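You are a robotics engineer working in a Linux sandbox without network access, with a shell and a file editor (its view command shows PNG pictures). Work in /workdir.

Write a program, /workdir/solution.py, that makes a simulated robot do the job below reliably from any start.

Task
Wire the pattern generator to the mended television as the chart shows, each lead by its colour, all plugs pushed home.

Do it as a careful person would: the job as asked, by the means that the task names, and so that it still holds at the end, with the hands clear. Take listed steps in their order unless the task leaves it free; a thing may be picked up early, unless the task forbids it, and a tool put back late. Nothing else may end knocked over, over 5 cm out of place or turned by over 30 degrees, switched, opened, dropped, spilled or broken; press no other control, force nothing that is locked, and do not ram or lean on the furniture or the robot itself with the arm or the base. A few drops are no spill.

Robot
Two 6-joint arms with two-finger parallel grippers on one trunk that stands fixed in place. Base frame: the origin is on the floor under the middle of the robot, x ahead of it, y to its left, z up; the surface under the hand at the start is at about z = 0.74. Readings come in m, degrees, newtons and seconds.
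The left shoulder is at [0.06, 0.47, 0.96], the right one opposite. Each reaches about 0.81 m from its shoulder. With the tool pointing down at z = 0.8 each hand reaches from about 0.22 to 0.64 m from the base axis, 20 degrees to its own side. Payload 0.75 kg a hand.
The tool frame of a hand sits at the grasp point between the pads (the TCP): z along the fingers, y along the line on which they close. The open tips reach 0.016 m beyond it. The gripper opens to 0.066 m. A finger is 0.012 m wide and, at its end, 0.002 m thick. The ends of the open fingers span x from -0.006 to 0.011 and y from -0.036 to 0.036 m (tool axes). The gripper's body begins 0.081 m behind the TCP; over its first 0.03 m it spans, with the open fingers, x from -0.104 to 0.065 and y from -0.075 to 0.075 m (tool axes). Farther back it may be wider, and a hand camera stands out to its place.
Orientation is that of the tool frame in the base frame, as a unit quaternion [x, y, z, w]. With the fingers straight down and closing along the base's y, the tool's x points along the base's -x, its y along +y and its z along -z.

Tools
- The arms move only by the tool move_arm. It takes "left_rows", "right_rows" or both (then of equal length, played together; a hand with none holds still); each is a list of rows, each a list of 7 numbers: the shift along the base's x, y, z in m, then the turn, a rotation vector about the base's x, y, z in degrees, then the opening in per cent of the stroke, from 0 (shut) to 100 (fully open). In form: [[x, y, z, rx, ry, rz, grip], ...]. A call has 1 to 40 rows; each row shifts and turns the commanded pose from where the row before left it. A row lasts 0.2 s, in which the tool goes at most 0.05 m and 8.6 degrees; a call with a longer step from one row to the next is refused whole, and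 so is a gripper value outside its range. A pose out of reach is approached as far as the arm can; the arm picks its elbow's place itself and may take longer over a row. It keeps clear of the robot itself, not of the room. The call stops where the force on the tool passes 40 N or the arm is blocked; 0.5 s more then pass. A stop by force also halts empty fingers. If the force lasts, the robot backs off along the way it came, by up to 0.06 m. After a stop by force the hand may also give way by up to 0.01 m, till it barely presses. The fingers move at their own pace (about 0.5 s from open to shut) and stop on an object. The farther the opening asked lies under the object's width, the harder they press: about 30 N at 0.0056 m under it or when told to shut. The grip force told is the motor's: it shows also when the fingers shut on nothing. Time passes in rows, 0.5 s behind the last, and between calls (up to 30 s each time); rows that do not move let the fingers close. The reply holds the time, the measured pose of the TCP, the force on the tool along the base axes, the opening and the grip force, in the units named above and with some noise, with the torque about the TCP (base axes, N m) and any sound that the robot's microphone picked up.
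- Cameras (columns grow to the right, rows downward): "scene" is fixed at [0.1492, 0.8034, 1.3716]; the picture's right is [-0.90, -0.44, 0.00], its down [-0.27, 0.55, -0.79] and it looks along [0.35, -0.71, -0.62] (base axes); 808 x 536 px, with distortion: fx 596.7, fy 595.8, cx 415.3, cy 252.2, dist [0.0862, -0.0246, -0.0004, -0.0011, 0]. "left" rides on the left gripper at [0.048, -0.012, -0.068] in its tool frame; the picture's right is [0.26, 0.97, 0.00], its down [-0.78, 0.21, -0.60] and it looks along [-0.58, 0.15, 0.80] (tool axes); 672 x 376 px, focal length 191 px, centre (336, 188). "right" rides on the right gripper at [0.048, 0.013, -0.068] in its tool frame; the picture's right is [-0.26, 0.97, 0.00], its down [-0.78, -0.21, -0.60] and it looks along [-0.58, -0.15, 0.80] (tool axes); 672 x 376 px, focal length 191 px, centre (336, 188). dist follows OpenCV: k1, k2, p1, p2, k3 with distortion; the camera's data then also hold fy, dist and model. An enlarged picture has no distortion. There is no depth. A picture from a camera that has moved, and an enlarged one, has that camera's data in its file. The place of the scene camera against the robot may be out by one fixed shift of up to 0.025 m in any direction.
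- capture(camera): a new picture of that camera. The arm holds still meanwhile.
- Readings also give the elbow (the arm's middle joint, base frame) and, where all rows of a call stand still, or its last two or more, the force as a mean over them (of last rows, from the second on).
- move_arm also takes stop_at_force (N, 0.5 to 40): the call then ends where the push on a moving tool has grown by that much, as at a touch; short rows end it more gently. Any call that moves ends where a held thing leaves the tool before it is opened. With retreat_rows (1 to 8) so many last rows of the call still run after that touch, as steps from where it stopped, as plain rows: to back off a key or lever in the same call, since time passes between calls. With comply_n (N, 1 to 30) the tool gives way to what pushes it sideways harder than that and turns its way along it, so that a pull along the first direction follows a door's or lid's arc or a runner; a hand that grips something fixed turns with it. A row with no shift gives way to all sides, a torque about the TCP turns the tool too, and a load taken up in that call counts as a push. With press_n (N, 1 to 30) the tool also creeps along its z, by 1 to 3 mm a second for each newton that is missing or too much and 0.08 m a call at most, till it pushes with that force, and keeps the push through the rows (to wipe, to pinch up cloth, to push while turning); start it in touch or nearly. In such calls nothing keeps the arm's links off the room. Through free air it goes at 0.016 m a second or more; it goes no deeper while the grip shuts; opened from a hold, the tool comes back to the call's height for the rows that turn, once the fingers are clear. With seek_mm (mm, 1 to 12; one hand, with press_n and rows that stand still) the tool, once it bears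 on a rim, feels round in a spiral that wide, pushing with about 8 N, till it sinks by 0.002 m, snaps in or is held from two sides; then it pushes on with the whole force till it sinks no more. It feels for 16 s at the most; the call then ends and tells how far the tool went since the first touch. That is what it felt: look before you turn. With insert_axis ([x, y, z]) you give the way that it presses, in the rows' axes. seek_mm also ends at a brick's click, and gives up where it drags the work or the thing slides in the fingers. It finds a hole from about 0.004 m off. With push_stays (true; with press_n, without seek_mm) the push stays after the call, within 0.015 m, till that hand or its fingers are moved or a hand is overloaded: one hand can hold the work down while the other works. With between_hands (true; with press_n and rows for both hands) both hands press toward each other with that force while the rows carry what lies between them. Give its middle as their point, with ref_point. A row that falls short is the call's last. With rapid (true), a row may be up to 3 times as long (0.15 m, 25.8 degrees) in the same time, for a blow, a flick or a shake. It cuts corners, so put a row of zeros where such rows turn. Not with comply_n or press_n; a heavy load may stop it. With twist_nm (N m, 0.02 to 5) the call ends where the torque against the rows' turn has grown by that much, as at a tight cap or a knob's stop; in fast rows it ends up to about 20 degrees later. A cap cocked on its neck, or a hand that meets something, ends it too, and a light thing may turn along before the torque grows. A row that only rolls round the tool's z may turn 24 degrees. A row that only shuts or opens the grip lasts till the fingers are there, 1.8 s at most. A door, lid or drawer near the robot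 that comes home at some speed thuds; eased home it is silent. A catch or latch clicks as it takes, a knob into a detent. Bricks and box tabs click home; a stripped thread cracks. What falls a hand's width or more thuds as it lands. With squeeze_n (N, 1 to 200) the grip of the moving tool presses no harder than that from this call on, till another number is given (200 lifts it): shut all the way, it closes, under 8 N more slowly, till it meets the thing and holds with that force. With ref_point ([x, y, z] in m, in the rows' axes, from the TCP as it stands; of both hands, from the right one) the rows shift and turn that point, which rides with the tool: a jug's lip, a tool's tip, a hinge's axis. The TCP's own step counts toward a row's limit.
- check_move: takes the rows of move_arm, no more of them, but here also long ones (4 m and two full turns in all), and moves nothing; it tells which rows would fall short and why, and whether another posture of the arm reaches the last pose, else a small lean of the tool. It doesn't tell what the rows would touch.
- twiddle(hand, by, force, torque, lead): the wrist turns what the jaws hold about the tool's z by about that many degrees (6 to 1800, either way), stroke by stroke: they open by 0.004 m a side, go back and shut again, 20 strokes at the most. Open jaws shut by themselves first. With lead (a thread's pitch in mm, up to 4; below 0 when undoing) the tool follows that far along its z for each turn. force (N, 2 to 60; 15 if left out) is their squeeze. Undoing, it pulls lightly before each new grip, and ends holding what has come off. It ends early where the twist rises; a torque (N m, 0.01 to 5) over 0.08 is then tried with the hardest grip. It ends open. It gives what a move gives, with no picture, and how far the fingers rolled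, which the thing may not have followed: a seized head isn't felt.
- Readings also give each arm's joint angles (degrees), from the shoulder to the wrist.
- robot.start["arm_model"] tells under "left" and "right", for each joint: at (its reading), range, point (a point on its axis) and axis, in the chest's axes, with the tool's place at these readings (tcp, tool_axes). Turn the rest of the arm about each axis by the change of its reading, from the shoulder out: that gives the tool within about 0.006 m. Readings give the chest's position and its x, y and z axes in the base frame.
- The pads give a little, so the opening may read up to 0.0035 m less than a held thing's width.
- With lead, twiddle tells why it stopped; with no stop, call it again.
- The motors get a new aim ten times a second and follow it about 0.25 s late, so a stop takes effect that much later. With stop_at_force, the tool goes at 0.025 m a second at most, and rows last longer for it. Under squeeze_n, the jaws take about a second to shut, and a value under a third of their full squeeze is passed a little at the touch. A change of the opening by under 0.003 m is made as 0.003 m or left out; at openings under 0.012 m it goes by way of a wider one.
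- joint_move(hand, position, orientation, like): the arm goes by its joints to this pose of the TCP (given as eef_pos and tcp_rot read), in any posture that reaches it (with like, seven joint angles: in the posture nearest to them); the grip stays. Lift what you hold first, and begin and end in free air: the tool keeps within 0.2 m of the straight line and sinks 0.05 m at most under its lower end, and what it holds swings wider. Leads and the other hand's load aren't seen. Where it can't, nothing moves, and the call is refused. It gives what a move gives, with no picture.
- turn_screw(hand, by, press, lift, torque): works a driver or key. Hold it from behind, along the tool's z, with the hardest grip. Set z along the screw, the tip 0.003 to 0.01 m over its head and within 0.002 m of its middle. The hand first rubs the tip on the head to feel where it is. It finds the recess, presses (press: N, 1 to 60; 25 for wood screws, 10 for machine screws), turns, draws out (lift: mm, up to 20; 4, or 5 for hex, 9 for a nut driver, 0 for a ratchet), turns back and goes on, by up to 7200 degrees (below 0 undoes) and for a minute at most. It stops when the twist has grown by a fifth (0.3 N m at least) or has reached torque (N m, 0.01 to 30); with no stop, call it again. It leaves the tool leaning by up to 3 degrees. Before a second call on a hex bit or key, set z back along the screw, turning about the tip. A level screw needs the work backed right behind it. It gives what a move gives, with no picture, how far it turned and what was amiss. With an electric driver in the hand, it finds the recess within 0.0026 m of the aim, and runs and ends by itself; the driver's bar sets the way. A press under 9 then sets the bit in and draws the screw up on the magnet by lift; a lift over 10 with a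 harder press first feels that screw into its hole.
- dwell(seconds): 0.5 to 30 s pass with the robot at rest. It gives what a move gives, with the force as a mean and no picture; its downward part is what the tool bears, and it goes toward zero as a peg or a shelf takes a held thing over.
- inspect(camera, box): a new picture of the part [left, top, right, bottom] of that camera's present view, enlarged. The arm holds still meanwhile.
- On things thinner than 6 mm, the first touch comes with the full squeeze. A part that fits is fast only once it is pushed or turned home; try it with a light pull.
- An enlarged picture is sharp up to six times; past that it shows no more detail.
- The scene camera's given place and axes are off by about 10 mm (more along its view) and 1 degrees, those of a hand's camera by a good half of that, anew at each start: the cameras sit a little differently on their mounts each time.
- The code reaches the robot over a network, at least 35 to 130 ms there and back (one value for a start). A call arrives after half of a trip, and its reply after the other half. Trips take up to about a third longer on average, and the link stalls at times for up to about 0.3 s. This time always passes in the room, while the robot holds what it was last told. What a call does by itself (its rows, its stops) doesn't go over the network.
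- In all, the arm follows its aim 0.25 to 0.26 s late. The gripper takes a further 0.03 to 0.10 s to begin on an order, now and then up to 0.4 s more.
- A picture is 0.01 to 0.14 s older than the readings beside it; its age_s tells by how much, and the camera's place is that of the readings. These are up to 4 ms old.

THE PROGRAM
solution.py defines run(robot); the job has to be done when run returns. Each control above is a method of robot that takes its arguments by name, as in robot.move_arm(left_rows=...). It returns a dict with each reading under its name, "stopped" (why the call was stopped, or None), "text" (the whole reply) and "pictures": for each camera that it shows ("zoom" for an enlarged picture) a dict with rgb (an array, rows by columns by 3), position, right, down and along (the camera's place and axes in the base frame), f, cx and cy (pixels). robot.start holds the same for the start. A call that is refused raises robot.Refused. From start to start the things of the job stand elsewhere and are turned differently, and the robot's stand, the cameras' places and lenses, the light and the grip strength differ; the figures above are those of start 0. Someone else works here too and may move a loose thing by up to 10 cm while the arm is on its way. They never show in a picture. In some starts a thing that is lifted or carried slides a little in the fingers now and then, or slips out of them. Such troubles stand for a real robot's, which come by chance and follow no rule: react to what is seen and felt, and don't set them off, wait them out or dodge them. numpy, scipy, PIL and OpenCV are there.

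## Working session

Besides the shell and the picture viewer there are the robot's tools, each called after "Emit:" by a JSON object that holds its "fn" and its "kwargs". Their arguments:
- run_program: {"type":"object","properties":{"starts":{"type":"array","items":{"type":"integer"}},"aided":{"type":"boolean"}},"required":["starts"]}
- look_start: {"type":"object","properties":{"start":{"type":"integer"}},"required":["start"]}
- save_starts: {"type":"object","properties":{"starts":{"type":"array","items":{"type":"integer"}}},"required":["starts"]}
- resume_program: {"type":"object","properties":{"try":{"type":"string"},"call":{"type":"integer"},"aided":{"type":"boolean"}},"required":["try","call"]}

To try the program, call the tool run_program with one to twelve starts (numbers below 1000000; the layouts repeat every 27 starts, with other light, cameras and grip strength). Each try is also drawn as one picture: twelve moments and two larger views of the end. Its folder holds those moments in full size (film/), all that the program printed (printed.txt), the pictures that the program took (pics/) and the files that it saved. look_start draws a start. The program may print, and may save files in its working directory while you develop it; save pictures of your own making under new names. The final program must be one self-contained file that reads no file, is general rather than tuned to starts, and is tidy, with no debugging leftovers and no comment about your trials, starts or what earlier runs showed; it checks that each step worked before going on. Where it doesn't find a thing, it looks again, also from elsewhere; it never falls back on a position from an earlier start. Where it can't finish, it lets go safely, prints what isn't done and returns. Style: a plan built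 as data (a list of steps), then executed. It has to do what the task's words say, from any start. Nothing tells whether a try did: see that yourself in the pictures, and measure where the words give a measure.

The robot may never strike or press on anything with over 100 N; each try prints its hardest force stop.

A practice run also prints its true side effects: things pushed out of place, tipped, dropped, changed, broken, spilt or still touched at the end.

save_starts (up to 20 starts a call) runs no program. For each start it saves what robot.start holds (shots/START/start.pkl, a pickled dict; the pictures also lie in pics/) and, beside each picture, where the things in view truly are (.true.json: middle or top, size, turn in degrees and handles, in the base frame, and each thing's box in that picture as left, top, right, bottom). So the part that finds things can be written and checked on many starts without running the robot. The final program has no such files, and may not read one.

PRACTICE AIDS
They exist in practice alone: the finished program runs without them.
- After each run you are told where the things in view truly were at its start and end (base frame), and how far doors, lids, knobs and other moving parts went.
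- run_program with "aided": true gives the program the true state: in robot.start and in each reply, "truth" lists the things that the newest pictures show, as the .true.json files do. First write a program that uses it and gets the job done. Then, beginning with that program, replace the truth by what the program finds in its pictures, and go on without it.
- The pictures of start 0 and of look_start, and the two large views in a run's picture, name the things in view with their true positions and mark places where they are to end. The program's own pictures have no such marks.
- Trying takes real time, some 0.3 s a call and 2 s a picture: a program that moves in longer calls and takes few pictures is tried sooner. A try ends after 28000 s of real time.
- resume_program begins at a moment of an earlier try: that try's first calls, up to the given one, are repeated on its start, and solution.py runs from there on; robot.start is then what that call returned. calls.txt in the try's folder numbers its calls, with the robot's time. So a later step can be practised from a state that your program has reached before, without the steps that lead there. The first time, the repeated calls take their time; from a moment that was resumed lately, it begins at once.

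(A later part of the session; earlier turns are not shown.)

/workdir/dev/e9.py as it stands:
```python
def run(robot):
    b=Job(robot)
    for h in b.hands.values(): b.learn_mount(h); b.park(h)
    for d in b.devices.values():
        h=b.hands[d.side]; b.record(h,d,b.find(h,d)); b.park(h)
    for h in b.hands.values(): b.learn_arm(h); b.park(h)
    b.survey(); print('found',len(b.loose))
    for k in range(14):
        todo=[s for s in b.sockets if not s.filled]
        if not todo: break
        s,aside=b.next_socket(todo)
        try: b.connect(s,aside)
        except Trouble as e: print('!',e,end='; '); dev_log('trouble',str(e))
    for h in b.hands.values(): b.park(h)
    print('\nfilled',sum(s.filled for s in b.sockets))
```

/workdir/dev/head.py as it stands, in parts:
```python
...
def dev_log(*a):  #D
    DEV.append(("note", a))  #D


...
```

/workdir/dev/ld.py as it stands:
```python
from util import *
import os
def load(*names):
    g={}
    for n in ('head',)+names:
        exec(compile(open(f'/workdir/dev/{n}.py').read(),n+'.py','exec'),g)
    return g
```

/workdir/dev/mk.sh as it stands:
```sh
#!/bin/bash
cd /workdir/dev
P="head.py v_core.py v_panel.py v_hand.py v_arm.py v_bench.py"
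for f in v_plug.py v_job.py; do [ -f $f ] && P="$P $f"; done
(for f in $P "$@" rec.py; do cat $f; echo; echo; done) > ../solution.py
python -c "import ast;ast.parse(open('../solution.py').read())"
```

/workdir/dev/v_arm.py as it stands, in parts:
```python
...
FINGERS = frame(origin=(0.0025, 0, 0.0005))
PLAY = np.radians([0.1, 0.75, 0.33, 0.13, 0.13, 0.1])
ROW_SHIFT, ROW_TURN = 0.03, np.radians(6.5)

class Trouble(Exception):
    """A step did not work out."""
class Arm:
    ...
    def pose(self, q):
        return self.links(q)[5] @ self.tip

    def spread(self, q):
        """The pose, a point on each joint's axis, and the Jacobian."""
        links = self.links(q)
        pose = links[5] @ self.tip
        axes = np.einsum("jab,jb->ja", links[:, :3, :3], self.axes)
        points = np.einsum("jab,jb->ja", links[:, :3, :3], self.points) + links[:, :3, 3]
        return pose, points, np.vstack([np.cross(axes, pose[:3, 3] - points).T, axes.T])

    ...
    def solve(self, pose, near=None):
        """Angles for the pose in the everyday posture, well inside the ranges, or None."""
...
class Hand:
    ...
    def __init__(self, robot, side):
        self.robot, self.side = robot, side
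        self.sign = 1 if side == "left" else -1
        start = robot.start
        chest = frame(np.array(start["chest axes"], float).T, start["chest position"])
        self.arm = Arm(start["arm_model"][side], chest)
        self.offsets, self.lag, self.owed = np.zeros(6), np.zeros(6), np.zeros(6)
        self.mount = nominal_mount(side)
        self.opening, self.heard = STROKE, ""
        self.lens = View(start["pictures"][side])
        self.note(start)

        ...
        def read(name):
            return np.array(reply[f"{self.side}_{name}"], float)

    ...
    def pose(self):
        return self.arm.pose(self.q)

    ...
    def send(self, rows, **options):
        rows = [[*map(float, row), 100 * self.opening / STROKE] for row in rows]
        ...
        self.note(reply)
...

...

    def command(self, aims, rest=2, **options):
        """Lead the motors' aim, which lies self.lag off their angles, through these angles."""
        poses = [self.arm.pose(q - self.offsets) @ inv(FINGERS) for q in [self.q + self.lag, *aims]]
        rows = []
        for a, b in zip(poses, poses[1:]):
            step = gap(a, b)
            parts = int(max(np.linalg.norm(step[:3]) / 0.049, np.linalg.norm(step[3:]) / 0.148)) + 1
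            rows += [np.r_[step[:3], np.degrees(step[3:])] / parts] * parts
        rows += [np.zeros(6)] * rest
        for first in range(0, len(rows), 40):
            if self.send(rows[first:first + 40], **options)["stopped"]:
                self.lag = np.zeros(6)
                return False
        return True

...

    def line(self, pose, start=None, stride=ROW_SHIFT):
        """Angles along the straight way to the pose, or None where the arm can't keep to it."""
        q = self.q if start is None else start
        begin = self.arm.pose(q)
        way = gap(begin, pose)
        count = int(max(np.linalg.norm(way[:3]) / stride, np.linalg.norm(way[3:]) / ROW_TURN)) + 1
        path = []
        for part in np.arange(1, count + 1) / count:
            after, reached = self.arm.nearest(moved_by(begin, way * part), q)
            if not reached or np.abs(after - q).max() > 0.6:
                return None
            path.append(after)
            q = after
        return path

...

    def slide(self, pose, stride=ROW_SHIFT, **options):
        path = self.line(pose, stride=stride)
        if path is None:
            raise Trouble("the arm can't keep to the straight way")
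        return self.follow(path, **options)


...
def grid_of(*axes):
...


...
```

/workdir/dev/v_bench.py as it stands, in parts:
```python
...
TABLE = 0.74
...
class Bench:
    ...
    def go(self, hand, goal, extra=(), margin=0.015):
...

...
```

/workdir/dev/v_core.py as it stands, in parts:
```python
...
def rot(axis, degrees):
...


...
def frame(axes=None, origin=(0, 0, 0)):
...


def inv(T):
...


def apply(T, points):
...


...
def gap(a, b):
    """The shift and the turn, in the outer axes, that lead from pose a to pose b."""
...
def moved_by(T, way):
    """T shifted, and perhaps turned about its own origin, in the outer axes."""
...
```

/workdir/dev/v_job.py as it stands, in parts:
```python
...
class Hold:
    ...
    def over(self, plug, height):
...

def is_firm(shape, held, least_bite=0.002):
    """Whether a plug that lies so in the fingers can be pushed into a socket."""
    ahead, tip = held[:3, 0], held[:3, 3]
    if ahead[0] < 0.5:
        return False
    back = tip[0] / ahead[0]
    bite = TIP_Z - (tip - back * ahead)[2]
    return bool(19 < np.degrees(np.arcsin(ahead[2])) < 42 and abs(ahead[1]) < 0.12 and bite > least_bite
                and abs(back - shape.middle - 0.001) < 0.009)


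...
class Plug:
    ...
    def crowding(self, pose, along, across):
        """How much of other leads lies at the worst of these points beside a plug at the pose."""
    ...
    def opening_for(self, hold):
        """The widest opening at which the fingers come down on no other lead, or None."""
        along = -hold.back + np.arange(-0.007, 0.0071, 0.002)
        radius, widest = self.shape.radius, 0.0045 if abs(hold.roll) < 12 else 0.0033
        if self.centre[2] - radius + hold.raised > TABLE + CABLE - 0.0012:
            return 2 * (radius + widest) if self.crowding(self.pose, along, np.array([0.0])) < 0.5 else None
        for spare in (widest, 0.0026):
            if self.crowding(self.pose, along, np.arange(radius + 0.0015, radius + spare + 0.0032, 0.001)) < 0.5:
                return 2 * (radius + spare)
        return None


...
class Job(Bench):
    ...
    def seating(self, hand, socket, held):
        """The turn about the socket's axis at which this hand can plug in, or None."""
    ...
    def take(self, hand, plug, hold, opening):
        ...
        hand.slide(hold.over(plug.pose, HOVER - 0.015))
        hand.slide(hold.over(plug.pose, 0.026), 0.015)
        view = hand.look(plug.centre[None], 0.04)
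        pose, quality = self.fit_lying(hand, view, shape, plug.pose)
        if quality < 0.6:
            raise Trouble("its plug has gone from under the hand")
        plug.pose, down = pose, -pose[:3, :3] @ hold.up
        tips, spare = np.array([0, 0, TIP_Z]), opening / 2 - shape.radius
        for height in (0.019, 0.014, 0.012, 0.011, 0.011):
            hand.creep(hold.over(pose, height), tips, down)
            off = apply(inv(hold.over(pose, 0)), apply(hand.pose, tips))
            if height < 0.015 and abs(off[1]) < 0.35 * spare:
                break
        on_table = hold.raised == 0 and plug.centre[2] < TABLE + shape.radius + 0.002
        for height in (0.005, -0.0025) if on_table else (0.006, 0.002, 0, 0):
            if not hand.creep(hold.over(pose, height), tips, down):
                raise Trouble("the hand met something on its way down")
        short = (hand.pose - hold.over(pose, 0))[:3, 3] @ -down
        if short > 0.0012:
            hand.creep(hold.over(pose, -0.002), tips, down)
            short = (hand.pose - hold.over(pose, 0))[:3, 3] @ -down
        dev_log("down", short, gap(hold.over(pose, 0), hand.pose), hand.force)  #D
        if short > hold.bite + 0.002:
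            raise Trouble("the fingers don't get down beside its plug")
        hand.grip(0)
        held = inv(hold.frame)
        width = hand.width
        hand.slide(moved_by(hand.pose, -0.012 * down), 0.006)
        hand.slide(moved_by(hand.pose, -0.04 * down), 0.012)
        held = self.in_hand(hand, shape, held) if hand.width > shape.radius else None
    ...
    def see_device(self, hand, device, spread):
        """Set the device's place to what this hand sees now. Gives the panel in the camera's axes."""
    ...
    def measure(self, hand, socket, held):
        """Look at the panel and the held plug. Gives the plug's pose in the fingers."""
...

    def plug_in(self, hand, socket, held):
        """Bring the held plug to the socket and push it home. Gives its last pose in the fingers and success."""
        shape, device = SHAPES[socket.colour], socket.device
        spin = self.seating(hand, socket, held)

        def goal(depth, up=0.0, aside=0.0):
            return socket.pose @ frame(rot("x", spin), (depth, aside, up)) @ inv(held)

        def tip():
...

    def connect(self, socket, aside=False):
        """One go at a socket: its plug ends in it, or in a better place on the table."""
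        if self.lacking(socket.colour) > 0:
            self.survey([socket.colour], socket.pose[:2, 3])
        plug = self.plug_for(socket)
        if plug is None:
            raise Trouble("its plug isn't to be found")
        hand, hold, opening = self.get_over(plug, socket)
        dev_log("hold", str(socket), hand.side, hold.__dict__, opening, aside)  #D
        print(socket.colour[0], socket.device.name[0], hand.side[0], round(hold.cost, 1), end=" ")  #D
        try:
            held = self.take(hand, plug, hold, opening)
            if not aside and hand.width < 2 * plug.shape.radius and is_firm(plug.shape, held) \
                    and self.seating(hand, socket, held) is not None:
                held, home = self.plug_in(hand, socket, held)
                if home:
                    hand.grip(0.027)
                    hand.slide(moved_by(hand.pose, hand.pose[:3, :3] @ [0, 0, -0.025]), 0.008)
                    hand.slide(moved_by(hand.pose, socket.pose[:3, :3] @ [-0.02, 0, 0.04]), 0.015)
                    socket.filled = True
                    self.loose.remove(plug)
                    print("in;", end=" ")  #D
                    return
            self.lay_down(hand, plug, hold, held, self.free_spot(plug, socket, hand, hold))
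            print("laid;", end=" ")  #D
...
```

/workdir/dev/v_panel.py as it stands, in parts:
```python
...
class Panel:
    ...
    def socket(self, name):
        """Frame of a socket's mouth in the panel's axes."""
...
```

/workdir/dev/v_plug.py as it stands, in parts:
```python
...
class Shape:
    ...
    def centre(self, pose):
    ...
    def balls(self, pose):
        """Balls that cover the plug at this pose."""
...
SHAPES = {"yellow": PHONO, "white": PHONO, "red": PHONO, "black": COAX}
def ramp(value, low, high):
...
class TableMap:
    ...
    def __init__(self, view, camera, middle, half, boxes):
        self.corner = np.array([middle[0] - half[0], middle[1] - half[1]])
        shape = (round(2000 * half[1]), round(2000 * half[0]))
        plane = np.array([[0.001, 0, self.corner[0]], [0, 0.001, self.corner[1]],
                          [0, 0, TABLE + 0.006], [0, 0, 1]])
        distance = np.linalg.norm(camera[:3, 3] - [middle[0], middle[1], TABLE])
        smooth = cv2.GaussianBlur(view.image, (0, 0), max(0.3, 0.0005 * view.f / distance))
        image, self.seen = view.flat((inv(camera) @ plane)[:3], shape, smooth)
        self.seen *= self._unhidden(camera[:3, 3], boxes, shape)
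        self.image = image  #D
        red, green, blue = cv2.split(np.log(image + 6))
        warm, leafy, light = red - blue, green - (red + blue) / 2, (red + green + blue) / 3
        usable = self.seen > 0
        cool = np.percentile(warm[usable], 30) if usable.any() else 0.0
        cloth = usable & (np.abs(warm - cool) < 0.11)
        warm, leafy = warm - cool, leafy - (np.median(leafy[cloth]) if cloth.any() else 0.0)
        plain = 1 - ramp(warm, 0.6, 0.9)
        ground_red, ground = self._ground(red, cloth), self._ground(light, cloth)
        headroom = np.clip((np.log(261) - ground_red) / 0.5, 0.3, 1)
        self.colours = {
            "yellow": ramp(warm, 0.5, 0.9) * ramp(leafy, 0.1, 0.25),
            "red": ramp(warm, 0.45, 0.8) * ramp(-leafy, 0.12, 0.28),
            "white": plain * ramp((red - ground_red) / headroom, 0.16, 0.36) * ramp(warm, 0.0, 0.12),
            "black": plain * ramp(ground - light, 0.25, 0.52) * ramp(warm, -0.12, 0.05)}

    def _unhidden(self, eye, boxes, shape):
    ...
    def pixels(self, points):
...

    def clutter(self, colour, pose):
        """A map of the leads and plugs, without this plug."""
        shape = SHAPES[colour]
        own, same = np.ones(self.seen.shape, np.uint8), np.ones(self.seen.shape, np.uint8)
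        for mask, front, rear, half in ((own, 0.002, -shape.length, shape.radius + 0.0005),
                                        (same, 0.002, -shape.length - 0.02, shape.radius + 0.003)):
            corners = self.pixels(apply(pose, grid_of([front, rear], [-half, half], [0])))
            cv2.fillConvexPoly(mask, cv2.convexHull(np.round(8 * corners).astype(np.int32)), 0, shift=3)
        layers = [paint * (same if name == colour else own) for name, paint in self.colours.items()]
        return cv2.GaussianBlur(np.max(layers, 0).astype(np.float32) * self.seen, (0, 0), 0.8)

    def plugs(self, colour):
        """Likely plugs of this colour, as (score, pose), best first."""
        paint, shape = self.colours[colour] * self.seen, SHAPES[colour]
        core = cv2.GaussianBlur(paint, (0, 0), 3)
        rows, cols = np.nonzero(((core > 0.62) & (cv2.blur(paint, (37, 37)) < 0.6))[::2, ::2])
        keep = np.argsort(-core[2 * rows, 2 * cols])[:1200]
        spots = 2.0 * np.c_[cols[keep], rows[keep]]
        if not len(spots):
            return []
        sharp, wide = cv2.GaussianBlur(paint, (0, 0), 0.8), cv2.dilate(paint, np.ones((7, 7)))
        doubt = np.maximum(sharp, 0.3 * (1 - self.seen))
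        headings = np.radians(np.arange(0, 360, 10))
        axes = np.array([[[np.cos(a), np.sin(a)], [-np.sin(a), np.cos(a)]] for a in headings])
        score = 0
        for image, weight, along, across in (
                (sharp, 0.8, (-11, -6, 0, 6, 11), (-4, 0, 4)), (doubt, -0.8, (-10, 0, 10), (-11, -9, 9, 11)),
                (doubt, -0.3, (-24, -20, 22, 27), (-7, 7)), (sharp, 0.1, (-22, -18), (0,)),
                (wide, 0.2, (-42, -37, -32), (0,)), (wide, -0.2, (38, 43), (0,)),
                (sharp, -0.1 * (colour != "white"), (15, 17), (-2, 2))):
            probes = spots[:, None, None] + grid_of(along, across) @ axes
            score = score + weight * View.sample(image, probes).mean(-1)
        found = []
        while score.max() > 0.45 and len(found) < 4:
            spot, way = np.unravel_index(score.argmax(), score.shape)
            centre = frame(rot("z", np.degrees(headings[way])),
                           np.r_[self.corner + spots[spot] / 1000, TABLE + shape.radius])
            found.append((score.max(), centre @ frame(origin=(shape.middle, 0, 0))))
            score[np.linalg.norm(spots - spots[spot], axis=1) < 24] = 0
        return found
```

View /tmp/o.png

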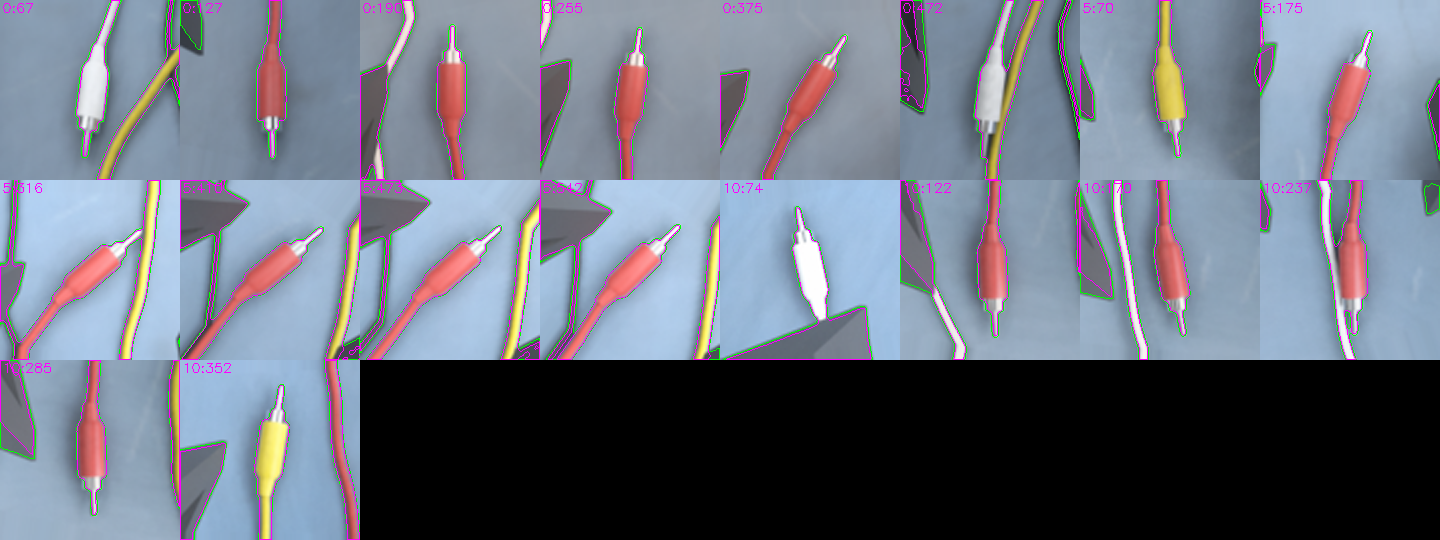

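```bash
cd /workdir/dev; python - <<'E'
s=open('v_arm.py').read()
a=s.index('    def command(');b=s.index('    def line(')
s=s[:a]+'''    def command(self, aims, rest=2):
        """Lead the motors' aim through these angles. True unless the move was stopped."""
        poses = [self.arm.pose(q - self.offsets) @ inv(FINGERS) for q in [self.q + self.lag + self.strain, *aims]]
        rows = []
        for a, b in zip(poses, poses[1:]):
            step = gap(a, b)
            parts = int(max(np.linalg.norm(step[:3]) / 0.049, np.linalg.norm(step[3:]) / 0.148)) + 1
            rows += [np.r_[step[:3], np.degrees(step[3:])] / parts] * parts
        rows += [np.zeros(6)] * rest
        for first in range(0, len(rows), 40):
            if self.send(rows[first:first + 40])["stopped"]:
                self.lag, self.strain = np.zeros(6), np.zeros(6)
                return False
        return True

    def follow(self, path):
        """Run through these angles, leading each joint by its friction. True unless stopped."""
        aims, lag = [], self.lag
        for before, target in zip([self.q, *path], path):
            lag = np.clip(lag + 4 * (target - before), -PLAY, PLAY)
            aims.append(target + lag)
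        if not self.command(aims):
            return False
        self.lag, self.strain = lag, np.zeros(6)
        return True

    def jacobian(self, point):
        now, _, J = self.arm.spread(self.q)
        J[:3] += np.cross(J[3:].T, now[:3, :3] @ point).T
        return J

    def step_toward(self, pose, point, axis, along, across, spin):
        """The joints' turn that makes good these shares of what the hand's point lacks of the pose."""
        now, weights = self.pose, np.array([1, 1, 1, 0.1, 0.1, 0.1])
        miss = apply(pose, point) - apply(now, point)
        wanted = np.r_[across * miss + (along - across) * axis * (miss @ axis), spin * gap(now, pose)[3:]]
        J = self.jacobian(point) * weights[:, None]
        return np.linalg.solve(J.T @ J + 2e-5 * np.eye(6), J.T @ (wanted * weights))

    def creep(self, pose, point, axis, gain=0.4):
        """One small step of this point of the hand along the axis, to where the pose has it.

        A miss across the axis is only partly made good, since the joints move in small jerks.
        """
        step = self.step_toward(pose, point, axis, 1, gain, 0.6 * gain)
        turning = np.clip(np.abs(step) / np.radians(0.15), 0, 1) * [0, 1, 1, 0, 0, 0]
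        lag = self.lag + turning * (np.sign(step) * PLAY - self.lag)
        aim = self.q + step + lag + self.strain
        if not self.command([aim], rest=1):
            return False
        self.lag, self.strain = lag, aim - lag - self.q
        return True

    def held_back(self, point, axis):
        """How far something keeps this point of the hand short of its aim."""
        return self.jacobian(point)[:3] @ self.strain @ axis

    def push(self, pose, point, axis, forces):
        """Press the point along the axis with one force after another, yielding after each.

        The joints are unequally soft, so each one's aim is led by its own share of the load.
        """
        trim = np.zeros(6)
        for force in forces:
            trim += self.step_toward(pose, point, axis, 0, 0.5, 0.5)
            start = self.q + self.lag + self.strain
            aim = self.q + self.lag + trim + force * axis @ self.jacobian(point)[:3] / STIFFNESS
            if not self.command([start + (aim - start) * part for part in (1 / 3, 2 / 3, 1)]):
                return
            self.strain = aim - self.lag - self.q
            dev_log("strain", self.q, self.strain, self.jacobian(np.zeros(3)), self.force)  #D
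            yield force

    def relax(self):
        """Take the load off the joints without moving them."""
        self.lag, self.strain = np.zeros(6), self.strain + self.lag
        if self.command([self.q + self.strain * part for part in (0.75, 0.5, 0.25, 0)]):
            self.strain = np.zeros(6)

'''+s[b:]
s=s.replace("self.offsets, self.lag, self.owed = np.zeros(6)","self.offsets, self.lag, self.strain = np.zeros(6)")
s=s.replace("ROW_SHIFT, ROW_TURN =","STIFFNESS = np.array([41, 180, 225, 60, 120, 10])\nROW_SHIFT, ROW_TURN =")
s=s.replace("def slide(self, pose, stride=ROW_SHIFT, **options):","def slide(self, pose, stride=ROW_SHIFT):").replace("return self.follow(path, **options)","return self.follow(path)")
open('v_arm.py','w').write(s)

s=open('v_plug.py').read()
s=s.replace('''            "black": plain * ramp(ground - light, 0.25, 0.52) * ramp(warm, -0.12, 0.05)}''','''            "black": plain * ramp(ground - light, 0.25, 0.52) * ramp(warm, -0.12, 0.05)}
        self.covered = ramp(cv2.GaussianBlur(warm, (0, 0), 0.6), 0.1, 0.18)''')
a=s.index('    def clutter(');b=s.index('    def plugs(')
s=s[:a]+'''    def _without(self, pose, front, rear, half):
        mask = np.ones(self.seen.shape, np.uint8)
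        corners = self.pixels(apply(pose, grid_of([front, rear], [-half, half], [0])))
        return cv2.fillConvexPoly(mask, cv2.convexHull(np.round(8 * corners).astype(np.int32)), 0, shift=3)

    def clutter(self, colour, pose):
        """A map of the leads and plugs, without this plug."""
        shape = SHAPES[colour]
        beside = (self._without(pose, 0.002 - shape.pin, -0.047, shape.radius + 0.0018)
                  * self._without(pose, 0.003, -shape.length - 0.004, 0.005))
        return cv2.GaussianBlur(self.covered * beside * self.seen, (0, 0), 0.6)

'''+s[b:]
open('v_plug.py','w').write(s)

s=open('v_job.py').read()
s=s.replace("least_bite=0.002","least_bite=0.0014")
s=s.replace('''            return 2 * (radius + widest) if self.crowding(self.pose, along, np.array([0.0])) < 0.5 else None''','''            return 2 * (radius + widest)''')
s=s.replace("np.arange(radius + 0.0015, radius + spare + 0.0032, 0.001)","np.arange(radius + 0.0025, radius + spare + 0.0028, 0.001)")
a=s.index('        for height in (0.019, 0.014, 0.012');b=s.index('        dev_log("down"')
s=s[:a]+'''        for height, gain in ((0.02, 1), (0.016, 0.6), (0.012, 0.5), (0.011, 0.5), (0.0105, 0.5)):
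            hand.creep(hold.over(pose, height), tips, down, gain)
            off = apply(inv(hold.over(pose, 0)), apply(hand.pose, tips))
            if height < 0.015 and abs(off[1]) < 0.35 * spare:
                break
        on_table = hold.raised == 0 and plug.centre[2] < TABLE + shape.radius + 0.002
        for height in (0.005, -0.0025) if on_table else (0.006, 0.002, 0):
            if not hand.creep(hold.over(pose, height), tips, down):
                raise Trouble("the hand met something on its way down")
        short = (hand.pose - hold.over(pose, 0))[:3, 3] @ -down
        if short > 0.0008:
            hand.creep(hold.over(pose, -0.002 * on_table), tips, down)
            short = (hand.pose - hold.over(pose, 0))[:3, 3] @ -down
'''+s[b:]
a=s.index('    def plug_in(');b=s.index('    def connect(')
s=s[:a]+'''    def tip(self, hand, socket, held):
        return apply(inv(socket.pose) @ hand.pose, held[:3, 3])

    def enter(self, hand, socket, held, spin):
        """Lead the held plug's pin into the socket. Gives its pose in the fingers and success."""
        shape, device = SHAPES[socket.colour], socket.device

        def goal(depth, up=0.0):
            return socket.pose @ frame(rot("x", spin), (depth, 0, up)) @ inv(held)

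        def depth():
            return self.tip(hand, socket, held)[0]

        def advance(step, gain=0.4):
            if not hand.creep(goal(depth() + step), held[:3, 3], socket.pose[:3, 0], gain):
                raise Trouble("the hand was stopped before the socket")
            dev_log("advance", step, self.tip(hand, socket, held), hand.force @ socket.pose[:3, :3])  #D

        self.go(hand, goal(-0.07, 0.07), shape.balls(held), margin=0.01)
        if self.see_device(hand, device, "near") is None and self.see_device(hand, device, "far") is None:
            raise Trouble("the panel isn't to be made out")
        hand.slide(goal(-0.04, 0.02), 0.015)
        for _ in range(4):
            hand.slide(goal(-0.026, 0.002), 0.01)
            held = self.measure(hand, socket, held)
            if not is_firm(shape, held):
                break
            advance(max(0.003, -0.018 - depth()), 1)
            for _ in range(3):
                advance(np.clip(-0.007 - depth(), 0.002, 0.004))
            held = self.measure(hand, socket, held)
            hand.strain = np.zeros(6)
            for _ in range(8):
                if depth() > 0.0045 or hand.held_back(held[:3, 3], socket.pose[:3, 0]) > 0.005:
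                    break
                advance(0.0028)
            if depth() < 0.0045:
                held = self.measure(hand, socket, held)
            if depth() > 0.002:
                return held, True
            hand.slide(moved_by(hand.pose, socket.pose[:3, 0] * (-0.008 - depth())), 0.005)
            hand.slide(goal(-0.034, 0.006), 0.01)
        return held, False

    def press_home(self, hand, socket, held):
        """Push the held plug, whose pin is in the socket, till it snaps home. True if it has."""
        shape, axis = SHAPES[socket.colour], socket.pose[:3, 0]
        plug = inv(socket.pose) @ hand.pose @ held
        spin = np.degrees(np.arctan2(plug[2, 1], plug[1, 1]))
        hand.heard = ""
        goal = socket.pose @ frame(rot("x", spin)) @ inv(held)
        for force in hand.push(goal, held[:3, 3], axis, (7, 11, 15, 18, 21, 24, 27, 30)):
            dev_log("push", force, self.tip(hand, socket, held), hand.heard, np.round(hand.force @ socket.pose[:3, :3]), np.degrees(gap(goal, hand.pose)[3:]).round(1))  #D
            if hand.heard or self.tip(hand, socket, held)[0] > shape.pin + 0.004:
                break
        hand.relax()
        held = self.measure(hand, socket, held)
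        return self.tip(hand, socket, held)[0] > shape.pin - (0.002 if hand.heard else 0.0007)

'''+s[b:]
s=s.replace('''                held, home = self.plug_in(hand, socket, held)
                if home:
''','''                held, entered = self.enter(hand, socket, held, self.seating(hand, socket, held))
                if entered:
                    print(self.press_home(hand, socket, held), end=" ")  #D
''')
open('v_job.py','w').write(s)
E
sed -i 's/range(14)/range(11)/' e9.py; ./mk.sh e9.py
```

```text
(no output)
```

Emit:
{"fn": "run_program", "kwargs": {"starts": [0,5]}}

```text
start 0: the program ran to its end; ended at 531 s after 406 calls; force stops 1, the hardest at 40 N; side effects: none; picture: runs/015_start0/film.png
truly, at the start (base frame, m): yellow lead middle [0.325, 0.134, 0.743]; yellow plug middle [0.267, 0.413, 0.746], turned 5.0 degrees; yellow plug middle [0.372, -0.147, 0.746], turned 5.0 degrees; white lead middle [0.32, -0.074, 0.743]; white plug middle [0.279, 0.21, 0.746], turned -172.0 degrees; white plug middle [0.368, -0.359, 0.746], turned 7.0 degrees; red lead middle [0.414, 0.034, 0.742]; red plug middle [0.418, 0.325, 0.746], turned -179.0 degrees; red plug middle [0.413, -0.257, 0.746], turned -179.0 degrees; black lead middle [0.32, 0.067, 0.742]; black plug middle [0.336, 0.354, 0.747], turned -2.0 degrees; black plug middle [0.309, -0.219, 0.747], turned 0.0 degrees; pattern generator middle [0.581, 0.176, 0.788], turned -70.0 degrees; mended television middle [0.627, -0.111, 0.862], turned -91.0 degrees; wiring chart middle [0.747, 0.238, 0.88], turned -92.0 degrees
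truly, at the end (base frame, m): yellow lead middle [0.325, 0.129, 0.75]; yellow plug middle [0.265, 0.41, 0.746], turned 8.0 degrees; yellow plug middle [0.478, -0.069, 0.795], turned 91.0 degrees; white lead middle [0.332, -0.014, 0.758]; white plug middle [0.483, 0.182, 0.795], turned -69.0 degrees; red lead middle [0.357, 0.009, 0.758]; red plug middle [0.495, 0.15, 0.795], turned -67.0 degrees; red plug middle [0.471, -0.139, 0.794], turned 95.0 degrees; black lead middle [0.332, 0.086, 0.749]; black plug middle [0.335, 0.354, 0.747], turned 1.0 degrees; blue fuse pack middle [0.322, -0.64, 0.751], turned -84.0 degrees; green battery pack middle [0.452, -0.64, 0.749], turned -95.0 degrees; brown flat box lid flap middle [0.402, -0.734, 0.741], turned to 0.0 degrees (shut 90.0, open 0.0); brown flat box left lid wing middle [0.286, -0.832, 0.741], turned to 0.0 degrees (shut 90.0, open 0.0); brown flat box lid middle [0.402, -0.835, 0.741], turned to 0.0 degrees (shut 90.0, open 0.0)
truly, parts that move: brown flat box lid flap turns from 90 (shut) to 0 (open) degrees: 0 at the start, 0 to 0 on the way, 0 at the end; brown flat box left lid wing turns from 90 (shut) to 0 (open) degrees: 0 at the start, 0 to 0 on the way, 0 at the end; brown flat box lid turns from 90 (shut) to 0 (open) degrees: 0 at the start, 0 to 0 on the way, 0 at the end
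found 8
y t r 0.0 True in; r g l 10.0 laid; r t r 1.6 False in; r g l 0.0 True in; w g l 14.0 laid; w g l 14.0 laid; w g l 0.0 True in; b t r 0.0 ! the panel isn't to be made out; ! its plug is no longer where it was seen; w t r 0.6 ! the panel isn't to be made out; ! its plug is no longer where it was seen; 
filled 4
cpu 37

start 5: the program ran to its end; ended at 500 s after 380 calls; force stops 0; side effects: none; picture: runs/015_start5/film.png
truly, at the start (base frame, m): yellow lead middle [0.406, -0.059, 0.742]; yellow plug middle [0.436, 0.229, 0.746], turned -9.0 degrees; yellow plug middle [0.364, -0.345, 0.746], turned 176.0 degrees; white lead middle [0.23, 0.088, 0.742]; white plug middle [0.233, 0.379, 0.746], turned -1.0 degrees; white plug middle [0.229, -0.203, 0.746], turned -3.0 degrees; red lead middle [0.382, 0.083, 0.743]; red plug middle [0.343, 0.369, 0.746], turned 8.0 degrees; red plug middle [0.426, -0.201, 0.746], turned -167.0 degrees; black lead middle [0.315, -0.014, 0.742]; black plug middle [0.315, 0.274, 0.747], turned -1.0 degrees; black plug middle [0.317, -0.303, 0.747], turned 0.0 degrees; pattern generator middle [0.579, 0.189, 0.788], turned -79.0 degrees; wiring chart middle [0.752, 0.261, 0.88], turned -89.0 degrees; mended television middle [0.621, -0.097, 0.862], turned -86.0 degrees
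truly, at the end (base frame, m): yellow lead middle [0.395, 0.048, 0.752]; yellow plug middle [0.502, 0.277, 0.795], turned 93.0 degrees; yellow plug middle [0.374, -0.242, 0.746], turned 178.0 degrees; white lead middle [0.3, 0.082, 0.753]; white plug middle [0.232, 0.359, 0.746], turned 2.0 degrees; white plug middle [0.471, -0.104, 0.795], turned 93.0 degrees; red lead middle [0.368, 0.041, 0.76]; red plug middle [0.507, 0.207, 0.795], turned -89.0 degrees; red plug middle [0.469, -0.139, 0.795], turned 96.0 degrees; black lead middle [0.345, -0.025, 0.753]; black plug middle [0.507, 0.162, 0.795], turned -23.0 degrees; black plug middle [0.314, -0.303, 0.746], turned -180.0 degrees; blue fuse pack middle [0.322, -0.64, 0.751], turned -84.0 degrees; green battery pack middle [0.452, -0.64, 0.749], turned -95.0 degrees; brown flat box lid flap middle [0.402, -0.734, 0.741], turned to 0.0 degrees (shut 90.0, open 0.0); brown flat box left lid wing middle [0.286, -0.832, 0.741], turned to 0.0 degrees (shut 90.0, open 0.0)
truly, parts that move: brown flat box lid flap turns from 90 (shut) to 0 (open) degrees: 0 at the start, 0 to 0 on the way, 0 at the end; brown flat box left lid wing turns from 90 (shut) to 0 (open) degrees: 0 at the start, 0 to 0 on the way, 0 at the end
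found 8
y g l 1.6 ! the panel isn't to be made out; ! its plug is no longer where it was seen; r t r 0.6 laid; r t r 14.0 laid; r t r 0.0 False in; b g l 0.0 ! the panel isn't to be made out; ! its plug is no longer where it was seen; r g l 0.0 ! the panel isn't to be made out; ! its plug is no longer where it was seen; w t r 11.3 laid; w t r 0.0 True in; 
filled 2
cpu 43
```

```bash
cd /workdir/dev; python tr.py 15 0 60 500 survey match plugfit advance | cut -c1-170;  python tr.py 15 5 60 500 survey match plugfit advance| cut -c1-170
```

```text
78 HOLD the yellow lead in VIDEO of the television right tilt30 roll0 back34 raised0.0 bite4.4 open22 False
86 down 0.7 [-0.9 -0.8 0.7] [-0.1 -0.0 0.1] [-8 -10 12]
90 taken 0.0109 0.0109 back33.1 bite3.3 y0.1 tilt30.0 yaw-0.2
96 measure [-26.9 0.1 1.2] [0.2 0.4 0.7] back32.9 bite3.0 y0.1 tilt30.3 yaw-0.9
102 measure [-7.7 -0.4 0.2] [0.1 -0.9 -0.7] back32.8 bite2.9 y0.1 tilt29.3 yaw0.1
109 push 7 [8.9 1.2 -0.3] ('', array([-10.,   2.,   1.]), array([ 0.2, -0.1, -0.1]))
110 push 11 [12.8 1.7 0.1] ('', array([-13.,   3.,  -1.]), array([ 0.4, -0.4,  0.6]))
111 STOP stopped in row 5 (right hand): the arm was blocked; the commanded pose is now the measured one snap
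114 measure [14.0 0.2 -0.5] [0.1 0.8 1.1] back32.7 bite2.9 y0.1 tilt30.4 yaw0.1
121 HOLD the red lead in RIGHT of the generator left tilt0 roll0 back32 raised0.0 bite6.2 open22 False
129 down 0.2 [-1.1 0.3 0.2] [-0.1 0.2 -0.1] [-8 4 11]
133 taken 0.0109 0.0109 back31.8 bite5.8 y0.1 tilt0.6 yaw-0.1
143 HOLD the red lead in RIGHT of the television right tilt25 roll10 back34 raised0.0 bite3.1 open22 False
152 down 1.4 [-0.6 0.3 1.3] [-0.1 -0.1 0.4] [-13 -8 21]
153 STOP stopped in row 1 (right hand): the force on the tool passed its limit at 40 N (the readings are None
156 taken 0.0106 0.0106 back34.5 bite1.7 y-0.2 tilt24.6 yaw0.3
162 measure [-26.5 0.6 1.9] [-0.0 0.8 0.6] back34.7 bite2.5 y0.0 tilt25.6 yaw-0.1
168 measure [-7.1 0.4 0.7] [0.0 -0.4 0.0] back34.8 bite2.7 y0.1 tilt25.2 yaw0.0
176 measure [4.1 0.1 0.7] [-0.1 -4.1 -0.5] back34.8 bite2.9 y0.1 tilt20.7 yaw0.3
177 push 7 [7.5 0.5 1.1] ('', array([-10.,   0.,  -0.]), array([ 0.2, -2.3,  0.1]))
178 push 11 [9.0 1.2 0.9] ('', array([-19.,  -4.,  -1.]), array([0.6, 0.8, 0.8]))
179 push 15 [9.2 2.0 -0.4] ('', array([-29.,  -4.,  -1.]), array([1.4, 3.8, 0.8]))
180 STOP stopped in row 4 (right hand): the arm was blocked; the commanded pose is now the measured one None
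183 measure [8.8 0.6 -2.1] [1.1 3.4 0.3] back34.1 bite2.1 y0.0 tilt19.3 yaw0.4
190 HOLD the red lead in RIGHT of the generator left tilt30 roll0 back34 raised0.0 bite4.4 open22 False
198 down 0.5 [-0.3 1.1 0.5] [0.2 0.2 0.3] [-9 5 13]
202 taken 0.0109 0.0109 back32.9 bite3.0 y0.1 tilt30.0 yaw0.1
208 measure [-26.4 -1.6 1.6] [0.1 0.1 0.2] back33.0 bite3.4 y-0.0 tilt30.1 yaw-0.2
214 measure [-6.8 0.1 -0.1] [0.2 0.1 -0.1] back33.1 bite3.6 y-0.1 tilt30.4 yaw0.0
221 measure [0.8 -1.2 0.3] [-0.2 -0.7 0.1] back33.2 bite3.8 y-0.1 tilt29.7 yaw-0.0
226 measure [-24.9 0.1 3.3] [-0.5 0.6 0.2] back33.1 bite3.5 y-0.1 tilt30.2 yaw-0.1
232 measure [-6.2 0.6 0.2] [-0.0 0.1 -0.1] back33.1 bite3.5 y-0.1 tilt30.4 yaw0.0
239 measure [1.0 -1.0 0.1] [-0.1 -0.7 0.1] back33.2 bite3.8 y-0.1 tilt29.5 yaw0.0
244 measure [-26.2 2.0 1.2] [-0.2 0.9 0.7] back33.1 bite3.5 y-0.1 tilt30.1 yaw-0.1
250 measure [-6.5 0.8 -0.1] [0.1 0.6 0.0] back33.1 bite3.6 y-0.0 tilt30.4 yaw0.1
257 push 7 [9.6 -0.8 -0.6] ('', array([-11.,  -0.,   3.]), array([-0.3,  0.1,  0.4]))
258 STOP None snap
258 push 11 [14.1 -0.9 -0.4] ('snap', array([-15.,  -5.,   2.]), array([-0.4, -0.1,  0. ]))
261 measure [14.0 0.1 -0.0] [-0.8 -0.5 0.0] back33.0 bite3.6 y-0.1 tilt29.8 yaw0.4
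267 HOLD the white lead in LEFT of the generator left tilt0 roll0 back32 raised4.4 bite1.9 open22 False
276 down -0.3 [-0.2 -0.1 -0.3] [0.1 -0.0 -0.2] [1 -1 3]
280 taken 0.0109 0.0109 back31.9 bite1.5 y0.2 tilt0.7 yaw-0.6
289 HOLD the white lead in LEFT of the generator left tilt0 roll0 back32 raised4.4 bite1.9 open22 False
298 down -0.1 [-1.3 1.0 -0.1] [0.2 0.3 -0.3] [-3 3 3]
302 taken 0.0109 0.0109 back30.9 bite1.8 y0.1 tilt3.4 yaw-0.6
311 HOLD the white lead in LEFT of the generator left tilt30 roll0 back34 raised0.0 bite4.4 open22 False
320 down 0.9 [0.4 0.4 0.9] [0.3 -0.1 -0.4] [-10 11 18]
324 taken 0.0106 0.0102 back33.8 bite3.6 y0.0 tilt33.6 yaw-0.3
330 measure [-27.8 -0.1 1.2] [-7.9 -0.3 -0.5] back33.9 bite3.9 y-0.0 tilt33.3 yaw-0.3
336 measure [-6.7 0.0 -0.5] [-7.9 0.0 0.1] back33.8 bite3.7 y0.0 tilt33.5 yaw-0.3
343 push 7 [8.4 -0.5 -0.6] ('', array([-12.,   3.,   2.]), array([-0.2,  0.1, -0. ]))
344 push 11 [12.7 -0.7 -0.4] ('', array([-16.,  -0.,   1.]), array([-0.5, -0.1, -0.1]))
345 STOP stopped in row 5 (left hand): the arm was blocked; the commanded pose is now the measured one snap
348 measure [14.0 -0.1 -0.5] [-8.7 0.4 -0.6] back33.8 bite3.8 y0.0 tilt33.8 yaw0.2
355 HOLD the black lead in AERIAL of the television right tilt30 roll0 back30 raised0.0 bite5.2 open19 False
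364 down 2.7 [-0.9 0.3 2.7] [-0.4 -0.1 0.2] [-10 -11 26]
368 taken 0.0125 0.0125 back31.0 bite8.0 y0.3 tilt34.2 yaw0.7
375 !! the panel isn't to be made out
378 !! its plug is no longer where it was seen
384 HOLD the white lead in LEFT of the television right tilt21 roll0 back34 raised0.0 bite4.8 open22 False
393 down 1.1 [0.8 1.4 1.1] [0.2 -0.2 0.5] [-9 -3 25]
397 taken 0.0106 0.0102 back35.4 bite3.5 y-0.1 tilt21.6 yaw0.1
402 !! the panel isn't to be made out
405 !! its plug is no longer where it was seen
78 HOLD the yellow lead in VIDEO of the generator left tilt25 roll-10 back34 raised0.0 bite3.1 open22 False
87 down 1.2 [0.1 -0.2 1.3] [0.1 0.2 -0.3] [-14 9 19]
91 taken 0.0104 0.0104 back34.8 bite1.9 y0.2 tilt25.5 yaw-0.1
97 measure [-26.7 -0.1 2.1] [0.2 -0.4 0.3] back34.8 bite1.9 y0.1 tilt25.3 yaw-0.6
103 measure [-6.7 -0.9 0.3] [-0.3 -0.2 -0.0] back34.8 bite1.9 y0.1 tilt25.3 yaw-0.6
109 push 7 [7.4 0.1 -0.8] ('', array([-9., -1., -0.]), array([ 0. , -0.1,  0.2]))
110 push 11 [10.0 0.4 -0.4] ('', array([-16.,  -3.,   1.]), array([-0.2, -0.1, -0. ]))
111 push 15 [28.6 16.1 1.5] ('', array([-9.,  0., -8.]), array([ 0.7, -0.3, -0.2]))
115 !! the panel isn't to be made out
119 !! its plug is no longer where it was seen
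123 HOLD the red lead in RIGHT of the television right tilt30 roll5 back34 raised0.0 bite3.6 open22 False
132 down 1.3 [0.1 -0.5 1.3] [-0.0 -0.2 0.3] [-11 -10 17]
136 taken 0.0104 0.0104 back33.4 bite1.4 y-0.2 tilt29.5 yaw0.4
145 HOLD the red lead in RIGHT of the television right tilt0 roll0 back32 raised4.4 bite1.9 open22 False
154 down -0.1 [-0.7 -1.0 -0.1] [-0.2 0.1 -0.0] [-3 -3 4]
158 taken 0.0109 0.0109 back30.7 bite0.5 y-0.2 tilt1.5 yaw-0.1
167 HOLD the red lead in RIGHT of the television right tilt30 roll0 back34 raised0.0 bite4.4 open22 False
176 down 1.7 [-0.1 -0.1 1.7] [-0.2 -0.3 -0.1] [-8 -10 21]
180 taken 0.0108 0.0108 back33.6 bite2.0 y-0.2 tilt29.3 yaw0.0
186 measure [-25.5 0.5 1.5] [0.1 0.1 -0.5] back33.6 bite2.0 y-0.2 tilt29.7 yaw0.6
192 measure [-7.3 1.0 0.4] [0.1 -0.4 -0.2] back33.9 bite2.8 y-0.1 tilt29.4 yaw0.4
199 push 7 [8.2 0.3 -0.2] ('', array([-10.,   1.,   1.]), array([-0.2,  0. ,  0.4]))
200 push 11 [9.0 0.3 -0.4] ('', array([-18.,  -0.,   1.]), array([-0.3,  0.1,  1. ]))
201 push 15 [10.4 0.2 -0.1] ('', array([-22.,   1.,  -1.]), array([-0.1,  0. ,  0.9]))
202 STOP stopped in row 5 (right hand): the arm was blocked; the commanded pose is now the measured one None
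205 measure [10.3 0.1 0.0] [0.2 -0.9 0.8] back33.7 bite2.4 y-0.2 tilt28.1 yaw0.1
212 HOLD the black lead in RF OUT of the generator left tilt30 roll0 back30 raised0.0 bite5.2 open23 False
221 down 2.8 [0.7 -0.3 2.8] [0.1 -0.1 -0.6] [-8 7 31]
225 taken 0.0126 0.0125 back29.6 bite3.6 y0.1 tilt32.2 yaw-0.1
231 measure [-27.2 0.4 2.2] [0.1 -0.3 0.2] back29.6 bite3.6 y0.1 tilt31.8 yaw-0.4
237 measure [-6.8 -2.2 0.8] [-0.4 -0.4 -0.2] back29.7 bite3.8 y0.1 tilt31.6 yaw-0.3
244 push 7 [5.7 -0.4 -0.9] ('', array([-14.,   1.,   4.]), array([-0.4,  0.4,  1.1]))
245 push 11 [8.0 0.2 -0.9] ('', array([-15.,  -4.,   2.]), array([-0.5,  0.2,  0.7]))
246 STOP None snap
246 push 15 [14.9 2.0 -0.4] ('snap', array([-16.,  -5.,  -4.]), array([-0.6, -0.3,  0.1]))
250 !! the panel isn't to be made out
253 !! its plug is no longer where it was seen
256 HOLD the red lead in RIGHT of the generator left tilt30 roll0 back34 raised0.0 bite4.4 open22 False
265 down 0.8 [-0.1 0.3 0.8] [0.3 -0.1 -0.5] [-8 4 23]
269 taken 0.0104 0.0104 back33.0 bite2.0 y0.1 tilt30.6 yaw-0.5
275 measure [-26.6 0.8 1.2] [0.2 1.8 0.3] back32.8 bite1.6 y0.1 tilt32.3 yaw-0.6
281 measure [-7.2 -0.2 0.8] [-0.2 -1.2 -0.1] back33.0 bite2.0 y0.1 tilt30.6 yaw-0.6
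288 push 7 [8.5 0.6 -0.8] ('', array([-9., -1., -1.]), array([ 0.2, -0.3,  0. ]))
289 push 11 [10.4 0.6 -0.8] ('', array([-17.,   0.,  -0.]), array([ 0.2, -0.1, -0.5]))
290 STOP None snap
290 push 15 [18.8 7.4 0.2] ('snap', array([-20.,   2.,  -4.]), array([ 0.1, -0.1,  0.1]))
294 !! the panel isn't to be made out
297 !! its plug is no longer where it was seen
301 HOLD the white lead in LEFT of the television right tilt0 roll-16 back39 raised0.0 bite4.2 open19 False
310 down 1.8 [0.9 -0.5 1.6] [0.2 -0.1 0.1] [-0 -6 28]
314 taken 0.0102 0.0104 back39.2 bite3.7 y-0.2 tilt1.0 yaw-0.0
323 HOLD the white lead in LEFT of the television right tilt30 roll0 back34 raised0.0 bite4.4 open22 False
331 down 0.6 [0.2 -0.3 0.6] [-0.1 -0.2 -0.2] [-5 -8 12]
335 taken 0.0109 0.0109 back33.7 bite3.4 y-0.0 tilt30.9 yaw0.1
341 measure [-26.1 -0.3 -0.9] [-7.9 3.0 -0.0] back33.7 bite3.4 y-0.1 tilt33.9 yaw-0.3
347 measure [-6.5 -0.0 1.9] [-8.0 -2.5 -0.1] back33.8 bite3.7 y-0.0 tilt30.8 yaw0.1
354 measure [1.3 0.8 -0.9] [-7.6 0.1 -0.7] back33.7 bite3.6 y0.0 tilt31.5 yaw0.2
359 measure [-26.1 -0.2 0.5] [-8.0 2.6 0.6] back33.6 bite3.2 y-0.1 tilt34.2 yaw-0.5
365 measure [-6.6 0.2 2.1] [-8.1 -3.0 -0.1] back33.8 bite3.7 y-0.0 tilt30.6 yaw0.1
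371 push 7 [8.1 0.5 0.1] ('', array([-8.,  1., -0.]), array([ 0.2, -0.4,  0.3]))
372 push 11 [10.1 0.2 0.1] ('', array([-19.,  -3.,   0.]), array([0.3, 0.2, 0.5]))
373 STOP None snap
373 push 15 [14.2 0.3 0.2] ('snap', array([-20.,   4.,  -1.]), array([0.3, 0.4, 0.9]))
376 measure [13.9 0.1 -1.6] [-7.5 2.6 1.1] back33.5 bite3.4 y-0.0 tilt32.8 yaw-0.5
```

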